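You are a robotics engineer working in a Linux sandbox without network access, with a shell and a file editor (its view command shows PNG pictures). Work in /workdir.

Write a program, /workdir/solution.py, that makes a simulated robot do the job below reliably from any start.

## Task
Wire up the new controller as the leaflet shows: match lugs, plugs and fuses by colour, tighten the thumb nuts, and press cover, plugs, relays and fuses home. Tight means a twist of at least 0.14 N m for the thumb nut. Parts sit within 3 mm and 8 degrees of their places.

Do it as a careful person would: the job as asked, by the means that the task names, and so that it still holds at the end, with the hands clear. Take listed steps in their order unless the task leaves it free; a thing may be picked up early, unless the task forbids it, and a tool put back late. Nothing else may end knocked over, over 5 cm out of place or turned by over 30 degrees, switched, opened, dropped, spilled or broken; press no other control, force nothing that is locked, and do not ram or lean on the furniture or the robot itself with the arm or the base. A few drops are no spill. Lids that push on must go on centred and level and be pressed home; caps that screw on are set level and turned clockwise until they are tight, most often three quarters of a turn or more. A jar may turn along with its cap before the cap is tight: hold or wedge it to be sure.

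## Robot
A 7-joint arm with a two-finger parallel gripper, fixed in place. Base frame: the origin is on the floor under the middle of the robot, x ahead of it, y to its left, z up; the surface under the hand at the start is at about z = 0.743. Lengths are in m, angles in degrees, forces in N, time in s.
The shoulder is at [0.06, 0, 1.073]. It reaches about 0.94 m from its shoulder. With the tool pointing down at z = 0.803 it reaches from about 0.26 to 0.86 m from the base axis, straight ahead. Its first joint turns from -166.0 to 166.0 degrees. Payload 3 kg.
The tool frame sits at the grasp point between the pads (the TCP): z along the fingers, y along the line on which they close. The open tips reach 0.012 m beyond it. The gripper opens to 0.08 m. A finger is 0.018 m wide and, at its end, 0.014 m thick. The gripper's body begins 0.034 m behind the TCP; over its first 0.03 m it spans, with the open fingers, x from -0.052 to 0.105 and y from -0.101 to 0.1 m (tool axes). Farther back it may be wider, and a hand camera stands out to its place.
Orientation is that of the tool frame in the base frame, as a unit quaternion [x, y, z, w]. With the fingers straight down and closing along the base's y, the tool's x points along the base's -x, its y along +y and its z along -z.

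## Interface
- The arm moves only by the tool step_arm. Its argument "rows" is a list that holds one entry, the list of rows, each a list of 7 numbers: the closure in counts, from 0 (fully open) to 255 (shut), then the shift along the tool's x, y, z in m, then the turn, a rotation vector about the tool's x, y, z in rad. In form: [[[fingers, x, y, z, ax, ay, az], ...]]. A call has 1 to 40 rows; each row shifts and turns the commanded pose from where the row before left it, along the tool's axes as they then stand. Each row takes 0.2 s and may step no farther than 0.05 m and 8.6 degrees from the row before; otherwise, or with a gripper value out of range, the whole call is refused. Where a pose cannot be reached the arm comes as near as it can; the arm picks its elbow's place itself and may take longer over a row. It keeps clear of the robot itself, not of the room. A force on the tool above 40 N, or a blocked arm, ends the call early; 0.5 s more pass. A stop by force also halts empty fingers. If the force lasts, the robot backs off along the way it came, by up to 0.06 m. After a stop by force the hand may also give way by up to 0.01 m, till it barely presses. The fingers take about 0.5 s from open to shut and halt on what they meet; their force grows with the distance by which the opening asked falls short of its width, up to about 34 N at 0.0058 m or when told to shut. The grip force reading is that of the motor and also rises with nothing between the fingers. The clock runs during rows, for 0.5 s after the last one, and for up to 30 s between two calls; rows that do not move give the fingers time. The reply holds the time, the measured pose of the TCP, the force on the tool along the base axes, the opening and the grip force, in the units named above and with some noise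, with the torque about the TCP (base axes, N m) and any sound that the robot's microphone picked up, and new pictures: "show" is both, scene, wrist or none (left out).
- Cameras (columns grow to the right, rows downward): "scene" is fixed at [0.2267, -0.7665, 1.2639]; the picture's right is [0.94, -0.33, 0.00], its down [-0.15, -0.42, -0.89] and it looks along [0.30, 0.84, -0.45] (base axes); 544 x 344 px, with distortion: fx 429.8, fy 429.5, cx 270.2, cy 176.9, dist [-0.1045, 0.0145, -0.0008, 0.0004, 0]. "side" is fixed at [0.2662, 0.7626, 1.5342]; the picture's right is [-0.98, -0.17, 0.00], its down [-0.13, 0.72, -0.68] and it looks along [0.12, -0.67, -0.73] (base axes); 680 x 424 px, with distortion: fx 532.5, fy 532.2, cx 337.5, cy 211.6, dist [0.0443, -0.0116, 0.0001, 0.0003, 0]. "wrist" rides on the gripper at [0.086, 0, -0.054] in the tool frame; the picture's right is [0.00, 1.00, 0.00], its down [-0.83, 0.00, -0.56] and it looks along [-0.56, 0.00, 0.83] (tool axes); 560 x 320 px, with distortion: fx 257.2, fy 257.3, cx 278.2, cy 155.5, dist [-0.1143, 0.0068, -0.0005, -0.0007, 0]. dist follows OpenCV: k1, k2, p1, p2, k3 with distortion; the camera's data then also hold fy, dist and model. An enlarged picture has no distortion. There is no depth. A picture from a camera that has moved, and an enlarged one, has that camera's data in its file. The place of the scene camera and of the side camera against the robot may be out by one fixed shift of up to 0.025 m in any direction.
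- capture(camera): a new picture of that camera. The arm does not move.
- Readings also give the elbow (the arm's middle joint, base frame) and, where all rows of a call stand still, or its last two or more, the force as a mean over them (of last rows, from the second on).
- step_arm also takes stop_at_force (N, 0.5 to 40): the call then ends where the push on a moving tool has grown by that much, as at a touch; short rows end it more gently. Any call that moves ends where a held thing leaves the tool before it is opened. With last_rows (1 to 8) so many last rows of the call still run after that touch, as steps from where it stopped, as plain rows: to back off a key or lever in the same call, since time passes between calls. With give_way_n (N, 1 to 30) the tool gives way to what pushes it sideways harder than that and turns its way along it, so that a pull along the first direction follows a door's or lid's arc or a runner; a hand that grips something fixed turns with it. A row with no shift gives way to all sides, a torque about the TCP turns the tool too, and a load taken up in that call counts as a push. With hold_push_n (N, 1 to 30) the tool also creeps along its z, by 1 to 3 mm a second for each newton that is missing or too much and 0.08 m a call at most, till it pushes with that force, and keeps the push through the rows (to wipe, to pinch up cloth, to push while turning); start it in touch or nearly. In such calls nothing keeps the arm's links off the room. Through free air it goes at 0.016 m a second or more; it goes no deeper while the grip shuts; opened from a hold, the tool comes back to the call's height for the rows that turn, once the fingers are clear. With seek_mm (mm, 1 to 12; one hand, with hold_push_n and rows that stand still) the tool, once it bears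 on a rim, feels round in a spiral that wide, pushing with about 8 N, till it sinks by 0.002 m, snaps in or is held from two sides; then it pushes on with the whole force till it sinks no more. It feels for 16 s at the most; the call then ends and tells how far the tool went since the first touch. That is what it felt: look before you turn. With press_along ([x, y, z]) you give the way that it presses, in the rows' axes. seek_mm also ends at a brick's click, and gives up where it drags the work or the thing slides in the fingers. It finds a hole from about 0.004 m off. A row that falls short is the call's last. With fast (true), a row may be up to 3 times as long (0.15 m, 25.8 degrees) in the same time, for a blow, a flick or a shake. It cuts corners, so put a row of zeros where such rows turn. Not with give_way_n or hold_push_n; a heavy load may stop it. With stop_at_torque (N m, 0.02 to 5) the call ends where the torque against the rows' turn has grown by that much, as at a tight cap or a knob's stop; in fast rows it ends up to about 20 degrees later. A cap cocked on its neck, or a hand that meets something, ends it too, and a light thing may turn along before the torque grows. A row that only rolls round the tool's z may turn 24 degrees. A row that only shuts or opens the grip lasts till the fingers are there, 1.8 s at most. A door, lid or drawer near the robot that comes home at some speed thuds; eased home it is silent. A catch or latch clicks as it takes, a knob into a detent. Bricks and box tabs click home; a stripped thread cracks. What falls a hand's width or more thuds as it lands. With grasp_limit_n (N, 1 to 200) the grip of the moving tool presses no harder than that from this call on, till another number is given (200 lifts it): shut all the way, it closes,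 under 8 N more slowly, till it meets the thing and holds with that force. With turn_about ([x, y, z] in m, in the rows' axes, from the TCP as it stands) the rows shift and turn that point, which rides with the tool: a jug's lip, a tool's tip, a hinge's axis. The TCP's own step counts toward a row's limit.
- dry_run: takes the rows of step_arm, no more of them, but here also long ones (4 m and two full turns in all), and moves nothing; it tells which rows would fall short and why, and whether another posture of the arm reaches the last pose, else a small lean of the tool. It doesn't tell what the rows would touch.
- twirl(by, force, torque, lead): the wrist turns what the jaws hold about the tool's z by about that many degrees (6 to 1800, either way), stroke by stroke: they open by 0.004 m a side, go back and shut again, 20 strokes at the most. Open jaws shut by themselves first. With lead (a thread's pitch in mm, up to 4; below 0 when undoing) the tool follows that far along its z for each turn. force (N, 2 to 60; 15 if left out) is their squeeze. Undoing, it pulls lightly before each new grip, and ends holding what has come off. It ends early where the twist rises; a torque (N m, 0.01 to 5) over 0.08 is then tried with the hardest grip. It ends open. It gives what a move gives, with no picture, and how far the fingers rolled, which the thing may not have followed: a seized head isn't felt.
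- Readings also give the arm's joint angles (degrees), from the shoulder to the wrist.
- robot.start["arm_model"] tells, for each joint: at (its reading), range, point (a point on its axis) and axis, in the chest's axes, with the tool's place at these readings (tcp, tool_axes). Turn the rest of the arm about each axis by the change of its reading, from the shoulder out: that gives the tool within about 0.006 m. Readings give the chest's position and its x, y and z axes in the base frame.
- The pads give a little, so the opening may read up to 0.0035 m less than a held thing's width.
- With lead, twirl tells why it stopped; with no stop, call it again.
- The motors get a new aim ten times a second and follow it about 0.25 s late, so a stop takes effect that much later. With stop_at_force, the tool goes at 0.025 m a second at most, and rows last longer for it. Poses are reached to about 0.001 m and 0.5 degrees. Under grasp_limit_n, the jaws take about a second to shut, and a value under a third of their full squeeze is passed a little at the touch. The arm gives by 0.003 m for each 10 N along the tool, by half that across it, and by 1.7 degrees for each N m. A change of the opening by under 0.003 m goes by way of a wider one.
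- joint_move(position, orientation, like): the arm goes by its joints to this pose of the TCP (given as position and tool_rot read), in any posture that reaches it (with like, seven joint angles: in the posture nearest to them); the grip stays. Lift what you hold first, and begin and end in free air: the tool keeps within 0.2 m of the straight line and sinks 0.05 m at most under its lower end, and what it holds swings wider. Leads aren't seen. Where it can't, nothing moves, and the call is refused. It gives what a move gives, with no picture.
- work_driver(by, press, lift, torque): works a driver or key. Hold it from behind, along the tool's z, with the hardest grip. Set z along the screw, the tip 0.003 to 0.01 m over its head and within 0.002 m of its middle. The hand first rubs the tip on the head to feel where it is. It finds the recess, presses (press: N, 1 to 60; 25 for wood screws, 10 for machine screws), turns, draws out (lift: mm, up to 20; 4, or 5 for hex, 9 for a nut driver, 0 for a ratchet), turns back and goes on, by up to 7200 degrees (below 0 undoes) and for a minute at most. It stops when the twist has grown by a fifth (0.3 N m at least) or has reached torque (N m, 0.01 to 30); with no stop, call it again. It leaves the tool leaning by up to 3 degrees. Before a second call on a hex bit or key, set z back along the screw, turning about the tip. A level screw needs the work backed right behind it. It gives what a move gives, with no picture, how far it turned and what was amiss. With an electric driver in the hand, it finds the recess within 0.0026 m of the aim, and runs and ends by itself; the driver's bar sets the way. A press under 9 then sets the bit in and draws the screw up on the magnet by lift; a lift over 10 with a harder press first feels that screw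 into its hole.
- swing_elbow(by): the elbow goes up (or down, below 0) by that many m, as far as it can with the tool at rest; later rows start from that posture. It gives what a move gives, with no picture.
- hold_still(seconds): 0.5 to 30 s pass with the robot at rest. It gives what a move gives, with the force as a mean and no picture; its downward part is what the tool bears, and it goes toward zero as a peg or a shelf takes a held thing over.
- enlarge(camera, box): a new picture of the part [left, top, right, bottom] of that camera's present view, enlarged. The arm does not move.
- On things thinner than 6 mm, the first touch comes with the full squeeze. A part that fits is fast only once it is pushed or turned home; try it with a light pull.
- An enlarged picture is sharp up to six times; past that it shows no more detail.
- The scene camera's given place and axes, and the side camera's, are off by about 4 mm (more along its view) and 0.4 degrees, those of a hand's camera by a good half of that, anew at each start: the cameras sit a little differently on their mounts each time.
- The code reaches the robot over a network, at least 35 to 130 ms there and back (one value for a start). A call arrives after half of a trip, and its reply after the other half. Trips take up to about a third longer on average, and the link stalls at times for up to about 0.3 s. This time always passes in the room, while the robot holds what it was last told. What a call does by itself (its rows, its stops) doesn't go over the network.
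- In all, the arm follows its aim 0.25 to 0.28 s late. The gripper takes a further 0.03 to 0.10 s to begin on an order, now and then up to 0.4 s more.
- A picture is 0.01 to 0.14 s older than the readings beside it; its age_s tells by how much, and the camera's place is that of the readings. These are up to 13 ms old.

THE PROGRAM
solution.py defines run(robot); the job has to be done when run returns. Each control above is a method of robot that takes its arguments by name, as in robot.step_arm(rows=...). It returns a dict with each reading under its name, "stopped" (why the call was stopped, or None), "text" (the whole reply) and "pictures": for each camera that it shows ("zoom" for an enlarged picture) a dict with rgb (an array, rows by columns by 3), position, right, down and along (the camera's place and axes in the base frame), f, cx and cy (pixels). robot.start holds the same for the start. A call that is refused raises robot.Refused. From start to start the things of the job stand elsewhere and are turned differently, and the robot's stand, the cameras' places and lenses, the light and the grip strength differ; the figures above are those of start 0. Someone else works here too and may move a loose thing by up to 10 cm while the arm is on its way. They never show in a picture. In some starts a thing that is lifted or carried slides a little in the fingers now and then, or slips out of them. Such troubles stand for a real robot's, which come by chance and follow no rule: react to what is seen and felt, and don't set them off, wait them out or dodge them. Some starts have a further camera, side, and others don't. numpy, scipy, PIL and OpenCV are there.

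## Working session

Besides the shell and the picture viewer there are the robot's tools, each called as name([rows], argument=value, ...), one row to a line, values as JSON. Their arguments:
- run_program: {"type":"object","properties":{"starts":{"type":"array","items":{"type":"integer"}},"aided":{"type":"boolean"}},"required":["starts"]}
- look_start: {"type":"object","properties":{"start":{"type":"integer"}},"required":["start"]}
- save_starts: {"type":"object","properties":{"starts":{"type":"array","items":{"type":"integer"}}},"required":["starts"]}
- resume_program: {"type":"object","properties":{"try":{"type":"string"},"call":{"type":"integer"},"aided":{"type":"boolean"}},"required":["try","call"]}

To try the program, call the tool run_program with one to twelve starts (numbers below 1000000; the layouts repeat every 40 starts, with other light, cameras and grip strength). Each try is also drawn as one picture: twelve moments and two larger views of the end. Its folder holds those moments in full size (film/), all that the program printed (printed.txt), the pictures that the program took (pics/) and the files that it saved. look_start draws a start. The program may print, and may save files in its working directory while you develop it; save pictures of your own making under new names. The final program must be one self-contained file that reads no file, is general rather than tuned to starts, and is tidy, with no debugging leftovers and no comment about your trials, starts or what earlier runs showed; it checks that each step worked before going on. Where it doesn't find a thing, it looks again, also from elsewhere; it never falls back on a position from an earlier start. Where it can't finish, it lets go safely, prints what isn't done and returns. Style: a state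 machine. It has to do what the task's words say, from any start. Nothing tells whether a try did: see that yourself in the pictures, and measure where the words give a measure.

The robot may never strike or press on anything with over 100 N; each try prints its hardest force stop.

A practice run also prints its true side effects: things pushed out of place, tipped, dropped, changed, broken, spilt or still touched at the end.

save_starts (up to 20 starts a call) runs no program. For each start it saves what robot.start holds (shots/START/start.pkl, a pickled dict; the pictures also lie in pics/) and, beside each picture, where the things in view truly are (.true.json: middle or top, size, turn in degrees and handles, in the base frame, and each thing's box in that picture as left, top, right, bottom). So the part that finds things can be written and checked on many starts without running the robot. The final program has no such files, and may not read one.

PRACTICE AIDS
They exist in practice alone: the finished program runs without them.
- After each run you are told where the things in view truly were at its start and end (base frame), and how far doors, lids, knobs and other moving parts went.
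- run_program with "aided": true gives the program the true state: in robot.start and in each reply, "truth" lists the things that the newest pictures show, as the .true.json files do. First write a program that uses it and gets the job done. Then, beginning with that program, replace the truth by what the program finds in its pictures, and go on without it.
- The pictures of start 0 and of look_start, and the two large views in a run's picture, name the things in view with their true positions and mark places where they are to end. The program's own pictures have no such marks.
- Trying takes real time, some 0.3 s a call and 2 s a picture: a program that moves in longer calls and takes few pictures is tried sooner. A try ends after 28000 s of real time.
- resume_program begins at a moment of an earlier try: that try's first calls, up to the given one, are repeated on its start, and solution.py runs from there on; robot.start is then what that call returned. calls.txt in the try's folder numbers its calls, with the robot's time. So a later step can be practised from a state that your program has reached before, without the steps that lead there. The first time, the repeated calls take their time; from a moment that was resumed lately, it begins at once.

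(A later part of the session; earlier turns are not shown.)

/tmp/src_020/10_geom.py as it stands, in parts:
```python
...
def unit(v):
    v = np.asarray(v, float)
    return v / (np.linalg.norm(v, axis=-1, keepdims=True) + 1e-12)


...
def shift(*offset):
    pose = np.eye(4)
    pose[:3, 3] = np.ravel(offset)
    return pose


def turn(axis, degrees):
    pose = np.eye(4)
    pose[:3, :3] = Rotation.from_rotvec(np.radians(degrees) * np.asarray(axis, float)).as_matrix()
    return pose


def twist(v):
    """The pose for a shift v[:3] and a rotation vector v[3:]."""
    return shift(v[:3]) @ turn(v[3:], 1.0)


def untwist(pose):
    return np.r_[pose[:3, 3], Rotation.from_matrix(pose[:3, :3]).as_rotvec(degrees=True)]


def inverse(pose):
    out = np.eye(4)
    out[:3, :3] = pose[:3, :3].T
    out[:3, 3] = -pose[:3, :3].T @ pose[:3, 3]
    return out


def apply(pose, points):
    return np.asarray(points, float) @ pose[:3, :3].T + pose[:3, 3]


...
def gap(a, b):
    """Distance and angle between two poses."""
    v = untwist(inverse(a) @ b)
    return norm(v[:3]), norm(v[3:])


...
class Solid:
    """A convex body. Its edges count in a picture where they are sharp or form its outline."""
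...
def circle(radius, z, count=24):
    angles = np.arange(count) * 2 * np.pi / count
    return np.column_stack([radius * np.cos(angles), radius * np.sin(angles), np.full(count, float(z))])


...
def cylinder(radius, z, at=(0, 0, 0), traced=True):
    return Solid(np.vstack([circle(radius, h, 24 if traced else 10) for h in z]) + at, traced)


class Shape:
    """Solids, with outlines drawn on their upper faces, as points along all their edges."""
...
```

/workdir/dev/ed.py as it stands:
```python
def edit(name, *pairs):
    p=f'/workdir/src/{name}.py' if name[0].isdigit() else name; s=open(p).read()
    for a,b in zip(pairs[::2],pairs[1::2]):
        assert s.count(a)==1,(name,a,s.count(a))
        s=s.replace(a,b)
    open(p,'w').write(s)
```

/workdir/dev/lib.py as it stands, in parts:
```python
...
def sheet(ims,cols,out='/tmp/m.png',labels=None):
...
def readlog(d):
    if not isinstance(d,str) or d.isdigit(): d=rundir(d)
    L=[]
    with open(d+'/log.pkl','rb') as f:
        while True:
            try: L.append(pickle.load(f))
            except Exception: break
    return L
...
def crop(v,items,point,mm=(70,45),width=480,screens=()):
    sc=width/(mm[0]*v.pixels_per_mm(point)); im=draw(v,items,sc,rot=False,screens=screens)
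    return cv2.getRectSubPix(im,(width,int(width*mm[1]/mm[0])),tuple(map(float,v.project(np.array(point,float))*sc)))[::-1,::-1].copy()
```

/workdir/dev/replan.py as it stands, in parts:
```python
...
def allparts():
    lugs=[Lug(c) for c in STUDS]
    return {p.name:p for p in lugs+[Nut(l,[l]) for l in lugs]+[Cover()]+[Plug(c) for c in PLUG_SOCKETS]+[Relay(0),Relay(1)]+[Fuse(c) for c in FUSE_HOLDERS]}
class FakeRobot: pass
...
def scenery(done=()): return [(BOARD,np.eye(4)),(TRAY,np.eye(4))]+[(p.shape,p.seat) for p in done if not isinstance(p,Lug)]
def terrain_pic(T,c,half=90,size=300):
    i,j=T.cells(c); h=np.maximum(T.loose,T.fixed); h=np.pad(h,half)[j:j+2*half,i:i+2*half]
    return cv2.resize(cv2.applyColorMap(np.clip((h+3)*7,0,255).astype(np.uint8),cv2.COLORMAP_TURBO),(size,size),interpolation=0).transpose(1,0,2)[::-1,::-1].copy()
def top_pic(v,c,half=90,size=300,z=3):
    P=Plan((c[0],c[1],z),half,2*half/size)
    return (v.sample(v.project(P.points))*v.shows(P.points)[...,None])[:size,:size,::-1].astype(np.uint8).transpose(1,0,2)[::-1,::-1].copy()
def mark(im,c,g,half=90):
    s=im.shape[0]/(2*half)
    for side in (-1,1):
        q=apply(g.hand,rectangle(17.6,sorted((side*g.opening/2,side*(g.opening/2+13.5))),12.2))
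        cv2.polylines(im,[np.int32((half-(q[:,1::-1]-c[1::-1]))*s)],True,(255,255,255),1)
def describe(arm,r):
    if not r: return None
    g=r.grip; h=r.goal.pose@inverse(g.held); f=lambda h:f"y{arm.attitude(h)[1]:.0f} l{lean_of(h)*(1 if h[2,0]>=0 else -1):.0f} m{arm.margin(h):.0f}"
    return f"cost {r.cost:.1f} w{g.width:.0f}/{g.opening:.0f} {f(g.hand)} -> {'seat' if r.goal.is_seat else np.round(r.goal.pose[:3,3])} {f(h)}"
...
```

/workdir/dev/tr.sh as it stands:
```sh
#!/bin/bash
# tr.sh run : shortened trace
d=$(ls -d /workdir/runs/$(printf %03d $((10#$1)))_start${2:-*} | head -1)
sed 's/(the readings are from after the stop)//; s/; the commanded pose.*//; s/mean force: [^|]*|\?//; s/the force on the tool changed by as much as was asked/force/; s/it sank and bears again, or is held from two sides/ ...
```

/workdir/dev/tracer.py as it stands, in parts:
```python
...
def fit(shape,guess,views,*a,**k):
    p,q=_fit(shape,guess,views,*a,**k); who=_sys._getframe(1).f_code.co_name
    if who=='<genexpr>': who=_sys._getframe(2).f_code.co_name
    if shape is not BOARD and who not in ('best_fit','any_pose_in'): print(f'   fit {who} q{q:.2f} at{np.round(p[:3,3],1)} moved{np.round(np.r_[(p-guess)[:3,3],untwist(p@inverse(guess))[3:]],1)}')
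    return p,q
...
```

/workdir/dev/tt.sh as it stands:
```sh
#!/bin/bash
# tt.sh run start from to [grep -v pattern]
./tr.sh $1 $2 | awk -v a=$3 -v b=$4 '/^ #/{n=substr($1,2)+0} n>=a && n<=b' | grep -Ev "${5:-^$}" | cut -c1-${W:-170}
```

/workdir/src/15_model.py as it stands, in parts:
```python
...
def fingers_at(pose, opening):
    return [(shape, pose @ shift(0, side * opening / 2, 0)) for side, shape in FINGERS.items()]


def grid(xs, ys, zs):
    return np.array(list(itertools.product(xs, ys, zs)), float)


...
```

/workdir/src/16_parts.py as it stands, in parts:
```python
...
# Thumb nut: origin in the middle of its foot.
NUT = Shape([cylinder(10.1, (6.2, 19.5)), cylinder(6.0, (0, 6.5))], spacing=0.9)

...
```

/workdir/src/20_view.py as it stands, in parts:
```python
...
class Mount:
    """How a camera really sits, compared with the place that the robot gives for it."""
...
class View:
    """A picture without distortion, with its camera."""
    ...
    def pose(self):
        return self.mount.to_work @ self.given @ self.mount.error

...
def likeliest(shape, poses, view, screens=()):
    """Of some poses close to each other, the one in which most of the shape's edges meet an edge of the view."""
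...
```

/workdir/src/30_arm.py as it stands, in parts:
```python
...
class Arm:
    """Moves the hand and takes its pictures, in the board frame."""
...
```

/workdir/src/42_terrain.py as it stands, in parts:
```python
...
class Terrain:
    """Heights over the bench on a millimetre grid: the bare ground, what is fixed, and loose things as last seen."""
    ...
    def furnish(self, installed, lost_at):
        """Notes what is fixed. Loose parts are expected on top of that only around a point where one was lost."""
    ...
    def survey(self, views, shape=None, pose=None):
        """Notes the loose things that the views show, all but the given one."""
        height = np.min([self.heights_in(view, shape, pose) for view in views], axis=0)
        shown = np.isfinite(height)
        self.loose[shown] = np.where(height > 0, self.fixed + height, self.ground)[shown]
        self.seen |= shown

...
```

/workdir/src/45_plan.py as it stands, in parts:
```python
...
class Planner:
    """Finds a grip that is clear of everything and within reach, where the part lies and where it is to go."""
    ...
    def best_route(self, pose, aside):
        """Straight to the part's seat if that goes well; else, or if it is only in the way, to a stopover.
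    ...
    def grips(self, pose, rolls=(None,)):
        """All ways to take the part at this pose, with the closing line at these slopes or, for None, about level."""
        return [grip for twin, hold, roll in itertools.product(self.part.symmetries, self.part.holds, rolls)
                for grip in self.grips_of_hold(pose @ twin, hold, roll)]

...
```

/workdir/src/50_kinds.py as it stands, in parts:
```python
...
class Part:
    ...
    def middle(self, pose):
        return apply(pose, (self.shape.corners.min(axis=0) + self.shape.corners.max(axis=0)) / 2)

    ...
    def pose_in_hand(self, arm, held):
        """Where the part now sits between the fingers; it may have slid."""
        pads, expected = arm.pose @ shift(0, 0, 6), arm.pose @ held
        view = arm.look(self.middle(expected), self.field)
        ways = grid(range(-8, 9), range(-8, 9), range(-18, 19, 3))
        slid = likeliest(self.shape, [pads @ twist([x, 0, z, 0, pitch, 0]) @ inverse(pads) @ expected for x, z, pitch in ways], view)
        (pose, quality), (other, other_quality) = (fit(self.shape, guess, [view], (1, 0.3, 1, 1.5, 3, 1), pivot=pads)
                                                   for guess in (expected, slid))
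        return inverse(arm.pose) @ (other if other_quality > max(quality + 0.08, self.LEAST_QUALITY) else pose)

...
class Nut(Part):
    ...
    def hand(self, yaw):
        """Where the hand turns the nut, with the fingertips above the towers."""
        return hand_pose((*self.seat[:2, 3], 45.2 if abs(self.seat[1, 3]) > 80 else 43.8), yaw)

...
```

View /tmp/m.png

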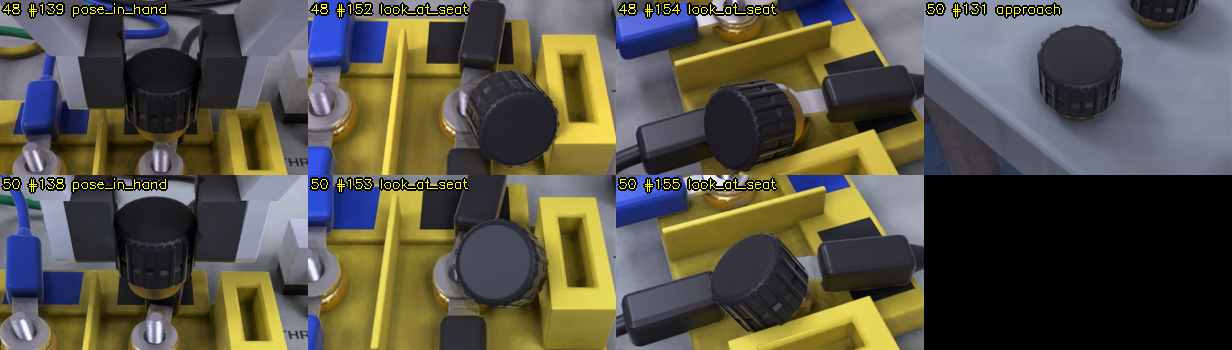

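```bash
cd /workdir/dev && cat > cache.py <<'E'
"""samples(run, where-prefix, part-substring): small cached lists of (start, state entry, view)"""
from replan import *
def mkview(e,m):
    G=e['given']
    v=View(dict(rgb=cv2.imdecode(np.frombuffer(e['png'],np.uint8),1)[:,:,::-1],f=e['f'],cx=e['centre'][0],cy=e['centre'][1],position=G[:3,3]/1000,right=G[:3,0],along=G[:3,2]),m,fingers_at(m.to_work@inverse(e['mount']['to_work'])@e['pose'],e['width']))
    v.e=e; v.hand=e['pose']; return v
class Run:
    def __init__(s,run,start):
        s.d=f'/workdir/runs/{int(run):03d}_start{start}'; s.start=start; s.L=readlog(s.d); s.m=Mount(); s.m.__dict__.update([e for e in s.L if 'mount' in e][-1]['mount'])
        s.E={e['number']:e for e in s.L if e['kind']=='view'}
        st=None
        for e in s.L:
            if e['kind']=='state': st=e
            e['st']=st
    def view(s,number):
        e=s.E[number]; v=mkview(e,s.m); P=allparts()
        if e['st']: v.screens+=scenery([P[k] for k in e['st']['done'] if k!=e['st']['part']])
        return v
    def at(s,n): return s.view([k for k,e in s.E.items() if e['n']<=n][-1])
    def views(s,where,part=''):
        for k,e in s.E.items():
            nx=s.E.get(k+1)
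            if nx and nx['n']==e['n']+2 and nx['where']==e['where'] and np.allclose(nx['point'],e['point']) and gap(nx['pose'],e['pose'])[1]<2: continue
            if e['where'].startswith(where) and e['st'] and part in (e['st']['part'] or ''): yield s.view(k)
    def states(s,name,part=''): return [e for e in s.L if e['kind']=='state' and e['state']==name and part in (e['part'] or '')]
    def arm(s):
        r=FakeRobot(); r.start=dict(s.L[0]['start']); r.start['pictures']['wrist']['rgb']=np.zeros(s.L[0]['shape'],np.uint8)
        a=Arm(r); a.mount=s.m; return a
def runs(run,starts=None):
    for d in sorted(glob.glob(f'/workdir/runs/{int(run):03d}_start*')):
        s=int(d.split('start')[1])
        if not starts or s in starts: yield Run(run,s)
E
cat > t_nut.py <<'E'
from cache import *
ims=[];lab=[]
for R in runs(21,[48,50,52,45]):
    for v in list(R.views('pose_in_hand','nut'))[:2]:
        ex=v.hand@v.e['st']['held']; pads=v.hand@shift(0,0,6)
        p,q=fit(NUT,ex,[v],(1,0.3,1,1.5,3,1),pivot=pads)
        ims.append(crop(v,[(NUT,ex)],apply(ex,(0,0,10)),(36,36),300)); lab.append(f'{R.start} #{v.e["n"]} {q:.2f}')
for i in ims: i[:]=(255*(i/255.)**0.6).astype(np.uint8)
sheet(ims,4,labels=lab)
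E
python t_nut.py
```

```text
(no output)
```

View /tmp/m.png

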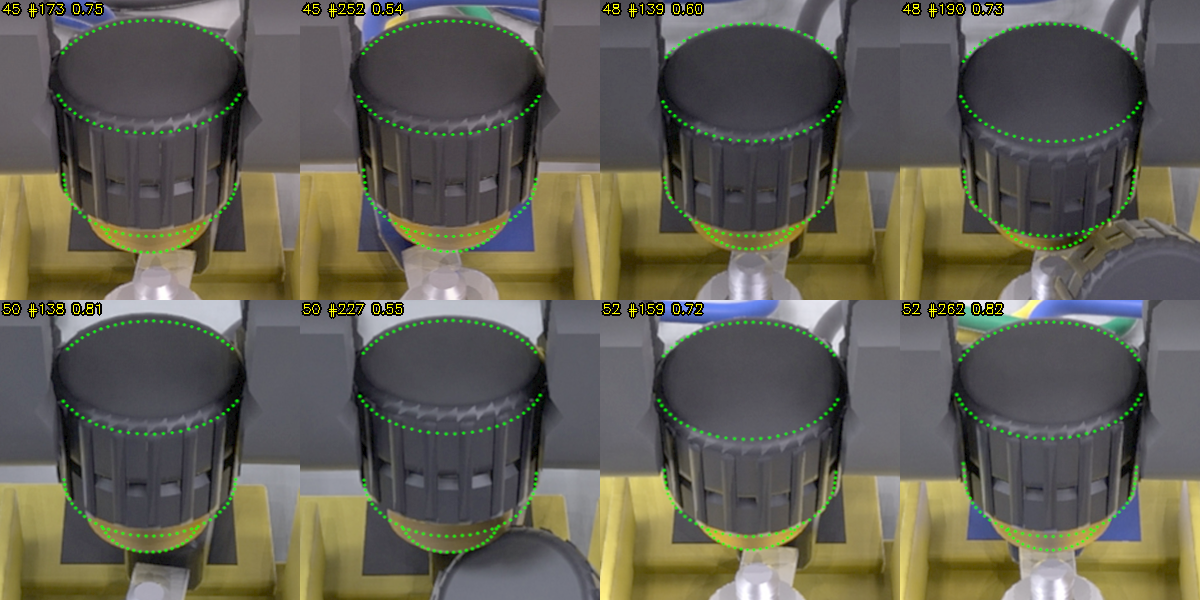

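```bash
cd /workdir/dev && cat > t_nut2.py <<'E'
from cache import *
S=[]
for R in runs(21,[48,52,45,41,46,44]):
    for v in list(R.views('pose_in_hand','nut'))[:2]: S.append(('hand',v,v.hand@v.e['st']['held']))
    for v in list(R.views('approach','nut'))[:3]: S.append(('appr',v,v.e['st']['partpose']))
    for v in list(R.views('look_at_seat','nut'))[2:4]: S.append(('seat',v,allparts()[v.e['st']['part']].seat))
def model(r,z0,z1,c,rc,c0):
    return Shape([Solid(np.vstack([circle(r-c0,z0),circle(r,z0+c0),circle(r,z1-c),circle(r-c,z1)])),cylinder(rc,(0,z0+0.5))],spacing=0.9)
def score(sh):
    o={}
    for k,v,p in S:
        o.setdefault(k,[]).append(fit(sh,p,[v],(1.5,1.5,0.3,0.3,0.3,0.01),(1.4,0.7,0.45))[1])
    return {k:(round(np.mean(q),2),round(min(q),2)) for k,q in o.items()}
print(score(NUT))
for par in [(10.1,6.2,19.5,0.01,7.2,0.01),(10.1,7,19.5,0.01,7.2,0.01),(10.3,6.2,20,0.9,7.2,0.9),(10.3,6.2,20,0.9,7.0,0.9),(10.3,6.2,20,0.9,7.5,0.9),(10.1,6.2,20,0.7,7.2,0.7),(10.0,6.8,19.7,0.01,7.0,0.01),(9.9,6.6,19.7,0.01,7.0,0.01),(10.2,7,19.4,0.01,7.0,0.01)]:
    print(par,score(model(*par)))
E
python t_nut2.py 2>&1 | sed 's/np.float64//g'; cd /workdir/runs; for d in 021_start*; do awk -v d=$d '/^== /{p=$3" "$4" "$7} /fit pose_in_hand/{k++; if(k%2==1){a=$0;q1=substr($3,2)} else if (substr($3,2)>q1+0.08) {print d,p,"\n",a,"\n",$0}}' $d/trace.txt; done | sed 's/fit pose_in_hand//; s/  */ /g; s/021_start//' | paste - - - | cut -c1-200
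```

```text
{'hand': ((0.68), 0.56), 'appr': ((0.68), 0.0), 'seat': ((0.71), 0.2)}
(10.1, 6.2, 19.5, 0.01, 7.2, 0.01) {'hand': ((0.81), 0.64), 'appr': ((0.67), 0.0), 'seat': ((0.69), 0.16)}
(10.1, 7, 19.5, 0.01, 7.2, 0.01) {'hand': ((0.75), 0.49), 'appr': ((0.69), 0.0), 'seat': ((0.72), 0.16)}
(10.3, 6.2, 20, 0.9, 7.2, 0.9) {'hand': ((0.82), 0.5), 'appr': ((0.73), 0.0), 'seat': ((0.76), 0.17)}
(10.3, 6.2, 20, 0.9, 7.0, 0.9) {'hand': ((0.85), 0.59), 'appr': ((0.75), 0.0), 'seat': ((0.8), 0.17)}
(10.3, 6.2, 20, 0.9, 7.5, 0.9) {'hand': ((0.78), 0.49), 'appr': ((0.72), 0.0), 'seat': ((0.74), 0.15)}
(10.1, 6.2, 20, 0.7, 7.2, 0.7) {'hand': ((0.8), 0.58), 'appr': ((0.69), 0.0), 'seat': ((0.73), 0.15)}
(10.0, 6.8, 19.7, 0.01, 7.0, 0.01) {'hand': ((0.8), 0.61), 'appr': ((0.72), 0.0), 'seat': ((0.74), 0.14)}
(9.9, 6.6, 19.7, 0.01, 7.0, 0.01) {'hand': ((0.81), 0.6), 'appr': ((0.69), 0.0), 'seat': ((0.72), 0.16)}
(10.2, 7, 19.4, 0.01, 7.0, 0.01) {'hand': ((0.78), 0.47), 'appr': ((0.74), 0.0), 'seat': ((0.78), 0.18)}
40 thumb nut yellow 	 q0.18 at[175.9 221.2 22.6] moved[ 0. -0.2 0.1 0.1 0.2 0.3] 	 q0.30 at[169.4 221. 33.5] moved[ 0.1 -0.3 0.3 0.9 -0.7 0.4]
42 blue lug 40, 	 q0.45 at[ 25.6 -41.7 38.2] moved[-0.7 0. 0.7 -0.3 -0.2 -0.6] 	 q0.79 at[ 21.5 -41.6 40.2] moved[ 0.3 0.2 -0.2 0. -1.3 -0.5]
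42 green lug 152, 	 q0.56 at[111.4 48.4 29.4] moved[ 0.3 0.1 -0.2 0.3 3.4 -0.2] 	 q0.85 at[111.6 48.5 28.6] moved[-0.6 0. -0. 1.1 -2.2 -0.9]
42 yellow lug 180, 	 q0.45 at[216.6 166. 26.5] moved[ 0. 0.2 0.8 -1.8 0.7 0.1] 	 q0.56 at[216. 163.7 28.4] moved[-0.1 -0.1 0.6 -1.1 0.6 -0.2]
42 green lug 462, 	 q0.51 at[99.5 0.5 29.9] moved[-0.2 0.9 -0.1 0.2 -2.5 -1. ] 	 q0.61 at[91.2 2.2 35.7] moved[ 0.1 0.5 -0.2 -0.3 -2.2 -1.4]
42 green lug 502, 	 q0.36 at[101.7 -0.4 29.8] moved[-0. -0.5 0.2 -0.7 -0.7 -0.3] 	 q0.46 at[108.5 0.7 21. ] moved[-0.7 -0.7 -0.6 -0.7 2.1 -1. ]
42 green lug 714, 	 q0.41 at[73. 13.8 30.2] moved[ 0.6 0.2 0.9 0.1 -0.6 -0.4] 	 q0.58 at[66.8 13.3 35.2] moved[-0.1 0.7 0.1 -1. 0.3 -0.6]
44 thumb nut black 	 q0.64 at[ -0.4 -82.2 37.2] moved[ 0.1 -0.2 -0. -0.3 0.9 0.1] 	 q0.80 at[ 0.3 -82.2 36.6] moved[-0.3 -0.1 0.4 -0.2 -0.7 0. ]
45 red lug 97, 	 q0.35 at[25.4 84.2 37.9] moved[-0.6 0.2 1.1 0.2 -1.4 -1.2] 	 q0.66 at[20.7 84.2 41.8] moved[ 0.9 0.2 -0.2 -0.2 -1.2 -0.6]
45 thumb nut black 	 q0.71 at[ 1.4 -83.5 36.5] moved[ 0.8 0. -0. 0.1 0.2 0. ] 	 q0.81 at[ 2.4 -83.5 35.9] moved[-0.2 0.1 0.4 -0. -0.1 0. ]
46 thumb nut blue 	 q0.59 at[ -0.4 -41.6 35.7] moved[-0.4 -0.5 0.1 -1.2 1.1 0. ] 	 q0.69 at[ 2.9 -41.1 33.8] moved[-0.1 -0.1 0.2 0.2 0.2 -0.1]
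46 thumb nut green 	 q0.61 at[-0.6 -0.9 36.7] moved[-0.6 -0.1 0.3 -0.2 1. 0.1] 	 q0.70 at[ 3.2 -0.7 34.5] moved[-0.8 0.1 0.1 0.3 2. -0. ]
48 thumb nut black 	 q0.61 at[ -0.2 -83.2 36.3] moved[ 0.5 0.3 -0.5 0.5 0.4 -0.1] 	 q0.77 at[ 3.2 -83.6 34.3] moved[-1.1 -0.1 0.6 -0. 0.1 -0.2]
48 thumb nut black 	 q0.61 at[ -0.5 -84.2 38.5] moved[-0.3 -0. 0.7 -0.2 0.8 -0. ] 	 q0.71 at[ 2. -84.2 37. ] moved[ 0.1 -0.1 0.2 -0.3 -0.4 -0. ]
48 thumb nut green 	 q0.69 at[-0.1 2. 36.6] moved[ 0.8 0. -0.2 0.2 -3.1 -0. ] 	 q0.86 at[ 1.9 2. 35.6] moved[-1. -0. 0.9 0.1 -0.2 0. ]
48 thumb nut yellow 	 q0.57 at[211.6 143.2 20.9] moved[ 0.3 0. -0.6 0.6 -0.7 -0.2] 	 q0.85 at[217.3 140.3 21. ] moved[-1.4 1.3 -0.3 1.5 -0.3 -0.3]
49 green lug 59, 	 q0.59 at[26.6 0.7 38.5] moved[-0.9 -0.2 0.7 -0.1 1.8 0.4] 	 q0.78 at[24.1 0.7 37.4] moved[-0.1 -0.3 0.2 0.4 0.1 0.4]
49 yellow lug 155, 	 q0.45 at[135.5 55.7 28.5] moved[-0.3 0.1 0.6 0.5 -1.6 0.7] 	 q0.63 at[142.3 55.8 27.6] moved[ 0.2 0.2 0.4 -0.5 -1.5 -0.3]
49 thumb nut red 	 q0.27 at[-1.1 83.4 36.8] moved[-0.1 0.2 -0. 0.8 0.4 -0. ] 	 q0.64 at[-1.1 83. 40.2] moved[ 0.7 -0.2 -0.7 -0.4 0.5 0. ]
50 yellow lug 80, 	 q0.61 at[25.1 41.3 42.4] moved[-0.5 0. 0.4 0.3 0.2 0.5] 	 q0.73 at[23.9 41.2 43.2] moved[ 0.4 -0. -0.2 0.1 -2. 0.3]
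50 thumb nut black 	 q0.53 at[ 2. -84. 41.] moved[ 0. -0.1 0.5 -0.7 1.8 0. ] 	 q0.70 at[ 3.8 -83.9 39.9] moved[-0.2 -0.1 0.4 -0.3 -0.5 0.1]
50 thumb nut black 	 q0.33 at[ 0.5 -84. 36.7] moved[ 0.3 0.2 0. 0.3 -0.9 0.1] 	 q0.69 at[ -6. -84.3 44.3] moved[ 0. -0.1 -0.1 0.1 -0.4 0. ]
50 thumb nut black 	 q0.23 at[-66.3 259.7 19. ] moved[-0.2 0. -0.2 0.3 0.4 0.1] 	 q0.82 at[-68.5 257.1 21.5] moved[ 0.6 0.4 -0.2 0.5 -1.1 0. ]
50 thumb nut black 	 q0.29 at[ 2.4 -86.9 37.4] moved[ 0.6 -0.3 0.7 -1.1 -0. -0. ] 	 q0.71 at[ -0.6 -86.8 42.2] moved[ 0.5 -0.4 -0.4 -1.1 0.8 0. ]
51 thumb nut yellow 	 q0.75 at[-0.5 41. 36.7] moved[ 0.4 -0. 0.4 -0. -0.1 -0. ] 	 q0.84 at[-1.5 41.2 37.2] moved[-0.7 0.1 0.9 0.4 -1.1 -0. ]
51 thumb nut red 	 q0.62 at[-2.3 83.7 34.8] moved[-0.3 -0. -0.2 0.2 0.8 0.1] 	 q0.71 at[-2.4 83.7 34.8] moved[ 0.5 -0. -0.3 -0.6 -0.1 0. ]
```

```bash
cd /workdir/dev && python - <<'E'
from ed import edit
edit('16_parts',"NUT = Shape([cylinder(10.1, (6.2, 19.5)), cylinder(6.0, (0, 6.5))], spacing=0.9)",
"NUT = Shape([Solid(np.vstack([circle(9.4, 6.2), circle(10.3, 7.1), circle(10.3, 19.1), circle(9.4, 20)])),\n             cylinder(7.0, (0, 6.7))], spacing=0.9)")
edit('50_kinds','''        ways = grid(range(-8, 9), range(-8, 9), range(-18, 19, 3))
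        slid = likeliest(self.shape, [pads @ twist([x, 0, z, 0, pitch, 0]) @ inverse(pads) @ expected for x, z, pitch in ways], view)
''','''        across = unit(np.cross(Y, apply(inverse(pads), view.eye) - apply(inverse(pads), self.middle(expected))))
        slid = likeliest(self.shape, [pads @ shift(by * across) @ turn(Y, pitch) @ inverse(pads) @ expected
                                      for by in np.linspace(-10, 10, 41) for pitch in range(-24, 25, 2)], view)
''')
E
cat > t_nut3.py <<'E'
from cache import *
for R in runs(21):
    o=[]
    for v in R.views('pose_in_hand','nut'):
        st=v.e['st']
        if not st['goal'][3]: continue
        class A: pose=v.hand; look=staticmethod(lambda *a:v)
        part=allparts()[st['part']]; held=part.pose_in_hand(A,st['held'])
        M=[e for e in R.L if e['kind']=='move' and e['n']>v.e['n']][:8]
        t=[e for e in M if 'stop_at_force' in e['kw']][:1]; r=[e for e in M if 'hold_push_n' in e['kw']][:1]
        if t and r: o.append(f"{(t[0]['pose']@st['held']-part.seat)[0,3]:4.1f} {(t[0]['pose']@held-part.seat)[0,3]:4.1f} {(t[0]['pose']@held-part.seat)[1,3]:4.1f} z{(t[0]['pose']@st['held'])[2,3]:.1f} {(r[0]['pose']@st['held'])[2,3]:.1f}")
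    print(R.start,' | '.join(o[:6]))
E
python t_nut3.py
```

```text
40 -0.9 -0.4 -0.1 z25.5 25.4 | -0.2  0.0 -0.0 z25.2 24.8 | -0.7 -0.7 -0.0 z26.3 26.1 | -0.3  0.3  0.2 z25.5 25.2
41  0.0  0.0  0.1 z25.5 25.1 | -0.0 -0.1 -0.0 z25.0 24.7 |  0.1  0.1 -0.1 z25.0 24.7 |  0.6  0.2 -0.1 z25.8 25.5
42 
44  0.1  0.3 -0.2 z25.6 25.3 | -1.0 -0.4  0.2 z25.3 25.1 |  0.8  0.2 -0.3 z25.3 24.9 | -3.1 -2.6  0.0 z27.1 26.7 |  0.4  0.0  0.2 z24.1 23.9
45 -1.0 -1.1  0.0 z25.7 25.2 | -0.3  0.1 -0.2 z25.2 24.8 | -0.9 -0.3 -0.1 z25.0 24.7 | -0.9 -0.7  0.1 z25.7 25.4 | -0.1 -0.4 -0.0 z25.4 25.1
46  0.2  1.0 -0.2 z24.7 24.4 | -2.8 -2.6 -1.0 z27.4 27.4 | -3.5 -2.7  0.4 z27.6 27.6 | -1.0 -0.3 -0.3 z26.7 26.5 | -0.6 -0.3  0.0 z25.6 25.4
47 
48 -4.5 -4.1  0.1 z27.8 27.8 |  2.5  3.7  2.7 z30.6 29.0 | -0.6 -0.2 -0.0 z25.5 25.1 | -0.5  0.0  1.2 z27.8 25.4 | -1.9 -1.7 -0.9 z26.2 26.0 | -1.4 -0.5 -0.0 z26.0 25.2
49 -0.7 -0.3 -0.2 z25.2 24.8 | -0.6 -0.2  0.1 z25.7 25.4 | -0.4 -0.3 -0.3 z25.2 24.9 |  1.0  1.3 -0.1 z26.3 25.7 |  0.3 -0.5  0.0 z19.7 18.7
50 -2.5 -2.4  0.4 z26.1 26.4 | -0.2  0.8  1.9 z30.3 31.6
51 -0.8 -0.4  0.1 z26.0 25.9 |  1.7  1.3 -0.0 z25.6 25.7 |  0.3  0.2  0.1 z25.2 24.6 |  0.9  0.6 -0.3 z24.2 23.6 |  0.2  0.3  0.3 z26.2 25.8
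52 -0.5  0.4 -0.5 z25.5 25.5 | -1.6 -1.9 -0.8 z25.9 25.4 |  0.6 -0.2 -0.2 z24.5 24.0 | -0.7  0.2 -0.1 z25.6 25.2 | -0.4  0.2 -0.6 z25.4 25.0
```

```bash
cd /workdir/dev && W=140 ./tt.sh 21 40 309 314 'view|fit approach|settle<reach'; W=140 ./tt.sh 21 49 454 459 'view|fit approach|settle<reach'; W=140 ./tt.sh 21 51 35 40 'view|fit approach|settle<reach'; cat > t_plan.py <<'E'
"""t_plan.py run start:call ... : what the planner saw at the plan state at/before the call"""
from cache import *
def restore(R,st):
    P=allparts()
    for k,p in P.items(): p.__dict__.update(st['parts'][k])
    part=P[st['part']]; T=Terrain(); T.furnish([P[k] for k in st['done'] if k!=st['part']],part.lost_at)
    return P,part,T
if __name__=='__main__':
  ims=[];lab=[]
  for a in sys.argv[2:]:
    s,n=map(int,a.split(':')); R=Run(sys.argv[1],s); st=[e for e in R.states('plan') if e['n']<=n][-1]
    P,part,T=restore(R,st); pose=st['partpose']; wide=R.view(st['wide']); close=[R.view(k) for k in st['views']]
    T.survey([wide,*close],part.shape,pose); arm=R.arm(); pl=Planner(arm,T,part); r=pl.best_route(pose,st['aside'])
    print(a,st['n'],part.name,np.round(pose[:3,3]),'x',np.round(pose[:3,0],2),'z',np.round(pose[:3,2],2),len(pl.grips(pose)),describe(arm,r))
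    c=pose[:3,3]; t=terrain_pic(T,c,70,200); p=top_pic(wide,c,70,200)
    if r: mark(t,c,r[1],70); mark(p,c,r[1],70)
    ims.append(np.hstack([p,t,crop(close[-1],[(part.shape,pose)],c,(80,80),200)])); lab.append(a)
  sheet(ims,2,labels=lab)
E
python t_plan.py 21 40:434 40:967 40:1256 49:760 49:866 49:940 48:577 48:773
```

```text
 #309 t524 pick_up p[-66.7 292.9 20.3] y242 l0 d[0.1 0.4 -1. ] F[-0.2 -1. -0.3] w20.1/24 
 #310 t525 pick_up p[-66.6 293.1 50.7] y242 l0 d[0.2 0.7 -0.6] F[1. -0.2 -0.1] w20.1/24 
 #311 t527 travel<carry p[-54.3 242.5 74.6] y200 l0 d[0. 0. 0.] F[0.1 -0.3 -0.3] w0.0/17 stop 9: the held thing left the tool
thumb nut on the green stud: stop 9: the held thing left the tool
== recover thumb nut on the green stud (after call 311, cpu 26)
 #312 t528 let_go<let_go_safely p[-54.4 243. 74.5] y200 l0 d[-0.1 0.5 -0.1] F[0. 0. -0.2] w8.1/0 
 #313 t529 let_go<let_go_safely p[-54.8 242.7 103.5] y200 l0 d[-0.5 0.2 -1.1] F[0.6 -0.1 0.2] w8.1/0 
 #454 t721 pick_up p[-92.8 300.1 22.6] y-31 l1 d[0.4 -0.1 1.3] F[0.4 -0.3 0.1] w19.3/21 
 #455 t722 pick_up p[-93.1 300.4 52.2] y-31 l1 d[0.1 0.1 0.9] F[-0.1 0.4 -1. ] w19.3/21 
 #456 t725 travel<carry p[-27.3 117.9 75.5] y-9 l0 d[0. 0. 0.] F[-0.4 -0.6 0.2] w0.1/15 stop 14: the held thing left the tool
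thumb nut on the yellow stud: stop 14: the held thing left the tool
== recover thumb nut on the yellow stud (after call 456, cpu 53)
 #457 t726 let_go<let_go_safely p[-27. 119.4 75.6] y-9 l1 d[0.4 1.5 0.1] F[0.1 -0.2 0.4] w7.7/0 
 #458 t727 let_go<let_go_safely p[-26.3 119.3 105.5] y-9 l1 d[1. 1.4 -0. ] F[-0.8 -0.8 -0.6] w7.7/0 
 #35 t64 touch<reach_down p[104.5 88.9 19.2] y-119 l10 d[0.8 -0.5 0.3] F[0.1 -0.4 0.9] w20.9/1 
 #36 t65 pick_up p[104.3 89. 18.7] y-119 l10 d[0.6 -0.5 -0.2] F[-0.2 -0.5 2.4] w10.9/35 
 #37 t66 pick_up p[103.3 88.3 48.3] y-119 l10 d[-0.4 -1.2 -0.6] F[1.6 -0.7 -0.8] w11.0/35 
 #38 t73 travel<carry p[55.3 -29.7 50. ] y85 l9 d[0. 0. 0.] F[0.6 0.3 0.3] w0.0/27 stop 29: the held thing left the tool
black lug: stop 29: the held thing left the tool
== recover black lug (after call 38, cpu 8)
 #39 t74 let_go<let_go_safely p[55.2 -28.8 50. ] y85 l9 d[-0.1 0.8 0. ] F[0.6 0.6 -0.1] w8.2/0 
 #40 t75 let_go<let_go_safely p[54.4 -29.1 79.1] y85 l9 d[-0.9 0.5 -0.9] F[0.4 0.6 0. ] w8.2/0 
== search black lug (after call 40, cpu 8)
40:434 434 thumb nut on the yellow stud [-60. 260.   6.] x [0.27 0.96 0.1 ] z [ 0.96 -0.28  0.1 ] 51 None
40:967 967 thumb nut on the red stud [  4. 336.  -0.] x [0.98 0.01 0.22] z [-0.01 -0.99  0.11] 0 None
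40:1256 1256 thumb nut on the red stud [ -6. 318.   2.] x [-0.01  0.75  0.67] z [ 0.91  0.28 -0.3 ] 0 None
49:760 760 thumb nut on the red stud [-109.  201.   17.] x [0.79 0.6  0.11] z [ 0.07  0.1  -0.99] 147 None
49:866 866 thumb nut on the red stud [-110.  203.   17.] x [ 0.09 -0.99  0.05] z [ 0.14 -0.03 -0.99] 147 None
49:940 931 thumb nut on the red stud [-106.  202.  -13.] x [ 0.5  -0.86  0.09] z [-0.16  0.01  0.99] 152 cost 3.1 w21/30 y0 l-9 m19 -> seat y0 l-0 m45
48:577 577 thumb nut on the yellow stud [ 54. -40.   8.] x [ 1.   -0.07  0.02] z [0.07 0.98 0.17] 12 None
48:773 773 thumb nut on the red stud [ 50. -16.  11.] x [1.   0.01 0.  ] z [ 0.01 -1.   -0.07] 0 None
```

View /tmp/m.png

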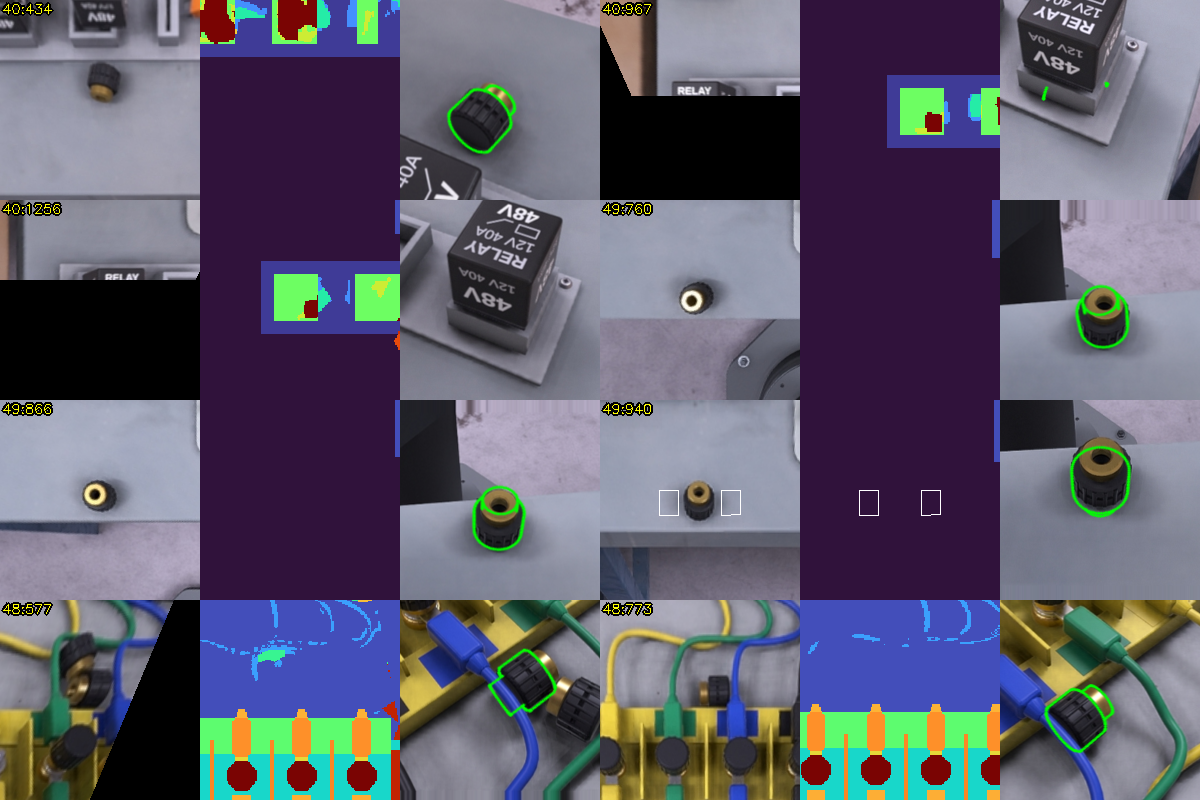

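```bash
cd /workdir/dev && python t_plan.py 21 46:1102 46:1152 51:879 44:611 44:665 46:995 51:714 51:800; W=150 ./tt.sh 21 46 1092 1102 'view|fit approach|settle<reach|^==';  W=150 ./tt.sh 21 51 708 714 'view|fit approach|settle<reach|^=='; W=150 ./tt.sh 21 51 803 815 'view|fit approach|settle<reach|^==|let_go'
```

```text
46:1102 1094 green fuse [-30. 192.   9.] x [-0.09 -1.    0.  ] z [-1.    0.09 -0.03] 74 cost 16.5 w29/38 y-5 l14 m52 -> [124. 190.   4.] y120 l15 m47
46:1152 1143 green fuse [-30. 191.  12.] x [-0.05 -1.    0.01] z [-0.95  0.05  0.31] 142 cost 16.6 w29/38 y-3 l28 m59 -> [124. 190.   4.] y150 l10 m48
51:879 879 green fuse [ -7. 144.   4.] x [-0.5   0.87  0.02] z [0.87 0.5  0.03] 0 None
44:611 603 relay 1 [ -5. 263.  27.] x [ 1.    0.   -0.02] z [ 0.02 -0.01  1.  ] 81 cost 0.9 w28/37 y0 l1 m60 -> seat y-0 l0 m53
44:665 657 relay 1 [120. 185.  15.] x [-0.87 -0.5  -0.  ] z [ 0.5  -0.87  0.  ] 39 cost 4.2 w30/39 y120 l-40 m40 -> seat y-90 l50 m34
46:995 986 relay 2 [ -5. 320.  27.] x [ 1.   -0.   -0.02] z [ 0.02 -0.01  1.  ] 81 cost 0.9 w28/37 y-0 l1 m53 -> seat y0 l-0 m50
51:714 707 relay 1 [ -5. 320.  27.] x [ 1.    0.01 -0.01] z [0.01 0.03 1.  ] 81 cost 1.0 w28/37 y1 l2 m60 -> seat y-0 l0 m41
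51:800 792 relay 2 [119. 191.  15.] x [-0.87 -0.5  -0.01] z [ 0.5  -0.87  0.01] 40 cost 4.0 w30/39 y-60 l49 m31 -> seat y90 l-40 m41
 fit any_pose_in q0.70 at[-29.6 191.7 8.5] x[-0.09 -1. 0. ] z[-1. 0.09 -0.04]
 fit any_pose_in q0.76 at[-29.6 191.7 8.7] x[-0.09 -1. 0. ] z[-1. 0.09 -0.03]
 route cost 16.5 w29/38 y-5 l14 m52 -> [124. 190. 4.] y120 l15 m47 coil None
 #1095 t1861 travel<unwind p[57.4 158.6 226.6] y11 l0 d[0. 0.2 0.2] F[-0.4 0.7 0. ] w36.5/0 
 #1096 t1865 unwind<approach p[57.4 158.5 226.5] y12 l0 d[0. 0. 0.] F[-0.1 -0.4 0.4] w36.5/0 
 #1097 t1867 travel<approach p[-35.3 192.5 66.3] y-5 l14 d[-0.4 0.3 -0.2] F[0.3 -0.6 -0.6] w37.6/0 
 #1100 t1870 touch<reach_down p[-35.1 192.1 17.3] y-5 l14 d[-0.2 -0.1 0.8] F[0.2 -0.5 -0.1] w37.6/0 
 #1101 t1871 pick_up p[-35.1 192.2 17.4] y-5 l14 d[-0.2 -0. 0.9] F[0.1 -0.9 0.6] w28.7/27 
 #1102 t1873 pick_up p[-35.3 191.7 45. ] y-5 l14 d[0. 0. 0.] F[0.1 0.8 -0.2] w0.0/21 stop 3: the held thing left the tool
green fuse: stop 3: the held thing left the tool
 #708 t1204 travel<approach p[-5.4 320.4 82.1] y1 l2 d[-0.2 0.7 0.3] F[-0.1 -0.2 -0.3] w37.3/0 
 #711 t1209 touch<reach_down p[-6.4 319.3 33.3] y1 l2 d[-0.2 -0.4 0.2] F[-0.1 0.3 -0.4] w37.3/0 
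 #712 t1210 pick_up p[-6.5 319.2 33.3] y1 l2 d[-0.3 -0.4 0.2] F[0.1 -0.9 0.1] w28.4/36 
 #713 t1211 pick_up p[-6.2 318.8 62.9] y1 l2 d[0. -0.8 -0.2] F[0.6 -0.6 0.4] w28.4/35 
 #714 t1214 travel<carry p[-19.6 109.6 91. ] y1 l2 d[0. 0. 0.] F[-4.4 -6.6 34.5] w10.0/34 heard: snap | stop 14: the force on the tool passed its limi
relay 1: stop 14: the force on the tool passed its limit at 51 N 
 #803 t1392 look<pose_in_hand p[-40.3 -216.5 65. ] y90 l40 d[-0.3 0.5 1. ] F[-0.9 -0.2 0.2] w30.3/35 
 fit pose_in_hand q0.46 at[-39.9 -213. 59.6] moved[0.3 1.6 -0.3 -2.4 0. 0. ]
 fit pose_in_hand q0.40 at[-40.2 -209. 63.1] moved[-0. 0.4 0.1 0.9 0.3 -0.1]
 #805 t1394 settle<install p[-39.9 -218.2 57. ] y90 l43 d[0.5 0.5 1.1] F[-0.1 -0.7 -0.8] w30.3/34 
 #806 t1395 settle<install p[-40.7 -219. 57.1] y90 l43 d[-0.3 -0.3 1.1] F[0.6 -0.4 -0.4] w30.3/35 
 #807 t1395 settle<install p[-40.5 -219. 57. ] y90 l43 d[-0.1 -0.2 1. ] F[0.6 0.3 0. ] w30.3/34 
 #808 t1414 seek<install p[-40.4 -222.7 40. ] y90 l43 d[0. 0. 0.] F[1.4 0.1 6.9] w30.3/35 went: [0.0027, -0.0029, 0.0]
 #809 t1431 seek<install p[-41.5 -221.1 39.9] y91 l43 d[0. 0. 0.] F[-2.4 -1.7 7. ] w30.3/35 went: [-0.0016, 0.0003, 0.0]
 #812 t1438 travel<look_at_seat p[-33. -212.7 113.9] y-0 l10 d[0.8 2.3 -1.2] F[0.6 0.1 0.1] w36.3/0 
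 fit look_at_seat q0.29 at[-40.2 -214.9 34.9] moved[-0.2 0.1 -1.4 -0. 0. -0.1]
 #814 t1441 travel<look_at_seat p[-37.9 -207.8 113.9] y70 l10 d[-0. 1.5 -1.2] F[-0.4 -0.3 0.5] w36.3/0 
 fit look_at_seat q0.38 at[-40.1 -214.9 36.6] moved[-0.1 0.1 1.3 -0.1 0.2 -0.7]
relay 2: it is not seen at its seat
```

View /tmp/m.png

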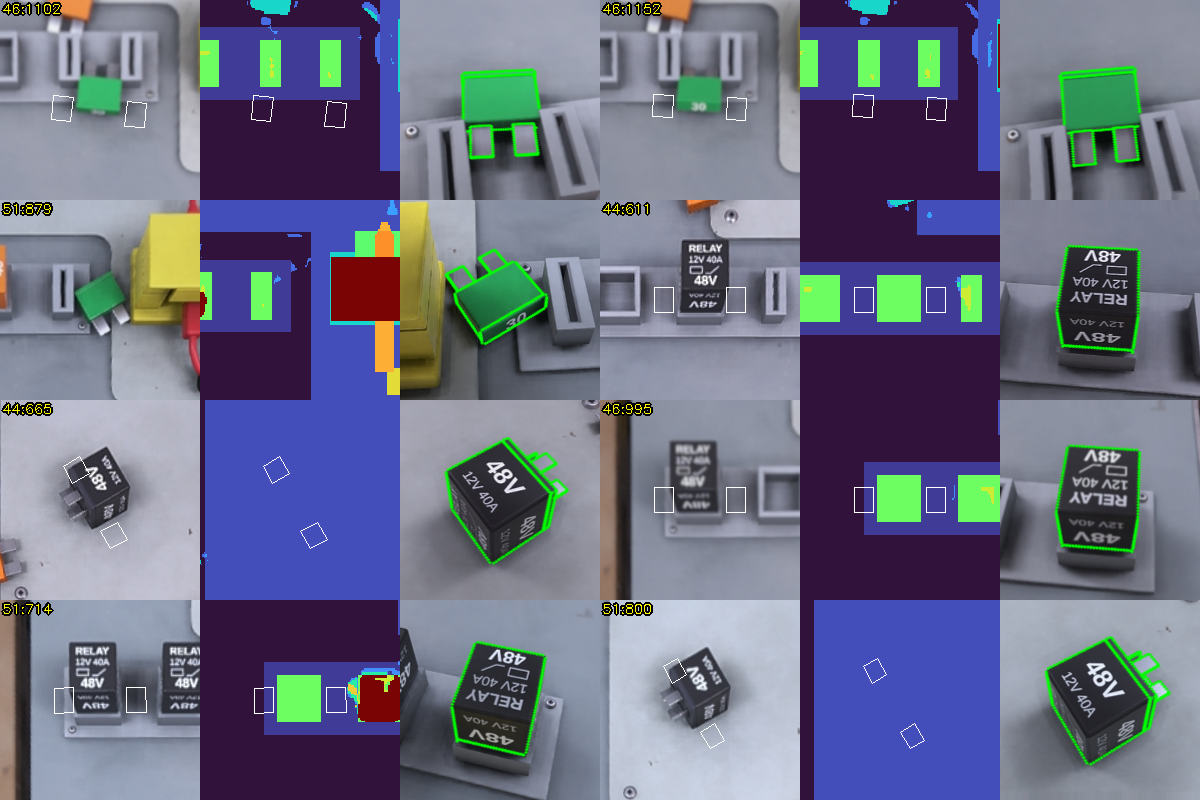

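```bash
cd /workdir/dev && grep -n "NUT = " -A1 ../src/16_parts.py && grep -n "across = unit" ../src/50_kinds.py && cat > t_hand.py <<'E'
"""t_hand.py run start:call ... : in-hand fits"""
from cache import *
ims=[];lab=[]
for a in sys.argv[2:]:
    s,n=map(int,a.split(':')); R=Run(sys.argv[1],s); v=R.at(n); st=v.e['st']; part=allparts()[st['part']]
    if v.e['where'].startswith('pose_in_hand'):
        class A: pose=v.hand; look=staticmethod(lambda *a:v)
        held=part.pose_in_hand(A,st['held']); print(a,np.round(untwist(held@inverse(st['held'])),1))
        ims.append(crop(v,[(part.shape,v.hand@st['held']),(part.shape,v.hand@held)],part.middle(v.hand@held),(70,60),300))
    else: ims.append(crop(v,[],v.e['point'],(90,77),300))
    lab.append(a+v.e['where'][:12])
for i in ims: i[:]=(255*(i/255.)**0.7).astype(np.uint8)
sheet(ims,4,labels=lab)
E
python t_hand.py 21 51:804 51:813 51:815 51:860; W=150 ./tt.sh 21 51 816 868 'view|fit approach|settle<|^==|let_go|travel<'; W=150 ./tt.sh 21 44 658 666 'view|fit approach|settle<|^==|let_go'
```

```text
16:NUT = Shape([Solid(np.vstack([circle(9.4, 6.2), circle(10.3, 7.1), circle(10.3, 19.1), circle(9.4, 20)])),
17-             cylinder(7.0, (0, 6.7))], spacing=0.9)
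108:        across = unit(np.cross(Y, apply(inverse(pads), view.eye) - apply(inverse(pads), self.middle(expected))))
51:804 [-0.8 -0.2  0.9  0.7  0.4 -0.6]
 fit any_pose_in q0.87 at[-39.9 -224.4 36.4] x[1. -0.02 -0. ] z[-0.02 -1. 0.01]
 fit any_pose_in q0.88 at[-39.9 -224.4 36.4] x[1. -0.02 0. ] z[-0.02 -1. 0.01]
 route cost 12.3 w30/39 y-91 l49 m40 -> [120. 190. 25.] y120 l-40 m36 coil None
 #827 t1474 unwind<approach p[12.4 -271.3 226.3] y-27 l0 d[0. 0. 0.] F[-0.4 0.4 0.1] w36.3/0 
 #833 t1483 touch<reach_down p[-40.3 -228.4 38.5] y-91 l49 d[-0.4 0.3 0. ] F[0.4 0.6 0.3] w39.6/0 
 #834 t1484 pick_up p[-40.3 -228.2 38.5] y-91 l49 d[-0.4 0.5 0. ] F[-0.5 -0.2 0.1] w30.4/35 
 #835 t1485 pick_up p[-39.4 -227.3 68.4] y-91 l49 d[0.6 1.4 -0.1] F[-0.5 0.4 -0.2] w30.4/35 
 fit pose_in_hand q0.97 at[120.3 190.5 46.4] moved[0.2 -0.4 0.3 1. 0.3 0.1]
 fit pose_in_hand q0.97 at[120.3 190.5 46.4] moved[0.2 -0.4 0.3 1. 0.3 0.1]
 #840 t1497 touch<set_down p[121.5 189.1 28.8] y120 l39 d[0.7 0.3 1.4] F[-0.5 -0.4 1.9] w30.4/35 
 fit any_pose_in q0.77 at[121. 189.7 24.2] x[-0.87 -0.49 0. ] z[-0. 0.01 1. ]
 fit any_pose_in q0.73 at[121. 189.7 24.3] x[-0.87 -0.49 0. ] z[-0. 0.01 1. ]
 route cost 0.9 w28/37 y209 l-1 m24 -> seat y-0 l0 m45 coil None
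 #854 t1529 unwind<approach p[44.1 108.9 226.4] y18 l0 d[0. 0. 0.] F[-0.7 -0.6 -0.2] w38.6/0 
 #860 t1541 touch<reach_down p[120.9 189.8 29.3] y210 l1 d[0.1 0.1 -0.2] F[0.8 -0.4 -0.2] w37.4/0 
 #861 t1542 pick_up p[120.9 189.8 29.3] y210 l1 d[0.1 0.1 -0.2] F[-0.6 0.8 1. ] w28.6/35 
 #862 t1544 pick_up p[119.2 189.1 58.3] y210 l1 d[-1.7 -0.7 -1.2] F[-0.4 0.5 -0.6] w28.6/35 
 fit pose_in_hand q0.97 at[-41.6 -214.5 60.8] moved[-1. 0. 1.1 -0.6 2.3 0. ]
 fit pose_in_hand q0.97 at[-41.6 -214.5 60.8] moved[-0.1 0. 0.1 -0.6 -0.6 0. ]
 #867 t1557 seek<install p[-40.2 -215.1 41.2] y0 l2 d[0. 0. 0.] F[-1.6 0.8 1.9] w28.6/35 went: [0.0002, 0.0003, -0.007] | heard: snap | stop 8: sank
 #658 t1115 travel<approach p[122.7 181.4 76.2] y120 l40 d[0.9 -0.1 0.5] F[-0.6 -0.4 -0.1] w39.4/0 
 #662 t1120 touch<reach_down p[122.3 180.8 24.9] y120 l40 d[0.5 -0.7 -0.9] F[-0.4 0.3 -0.2] w39.4/0 
 #663 t1121 pick_up p[122.3 180.7 24.8] y120 l40 d[0.4 -0.8 -1. ] F[-0.1 0.4 0.3] w30.6/30 
 #664 t1122 pick_up p[122.5 180.6 54.3] y120 l40 d[0.7 -0.9 -1.5] F[-0.8 0.8 -0.6] w30.6/31 
 #665 t1126 travel<carry p[34.5 -17.1 80.4] y2 l45 d[0. 0. 0.] F[5.2 2.1 -0.6] w30.6/31 heard: pop | stop 20: the force on the tool passed its limit a
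relay 1: stop 20: the force on the tool passed its limit at 44 N 
```

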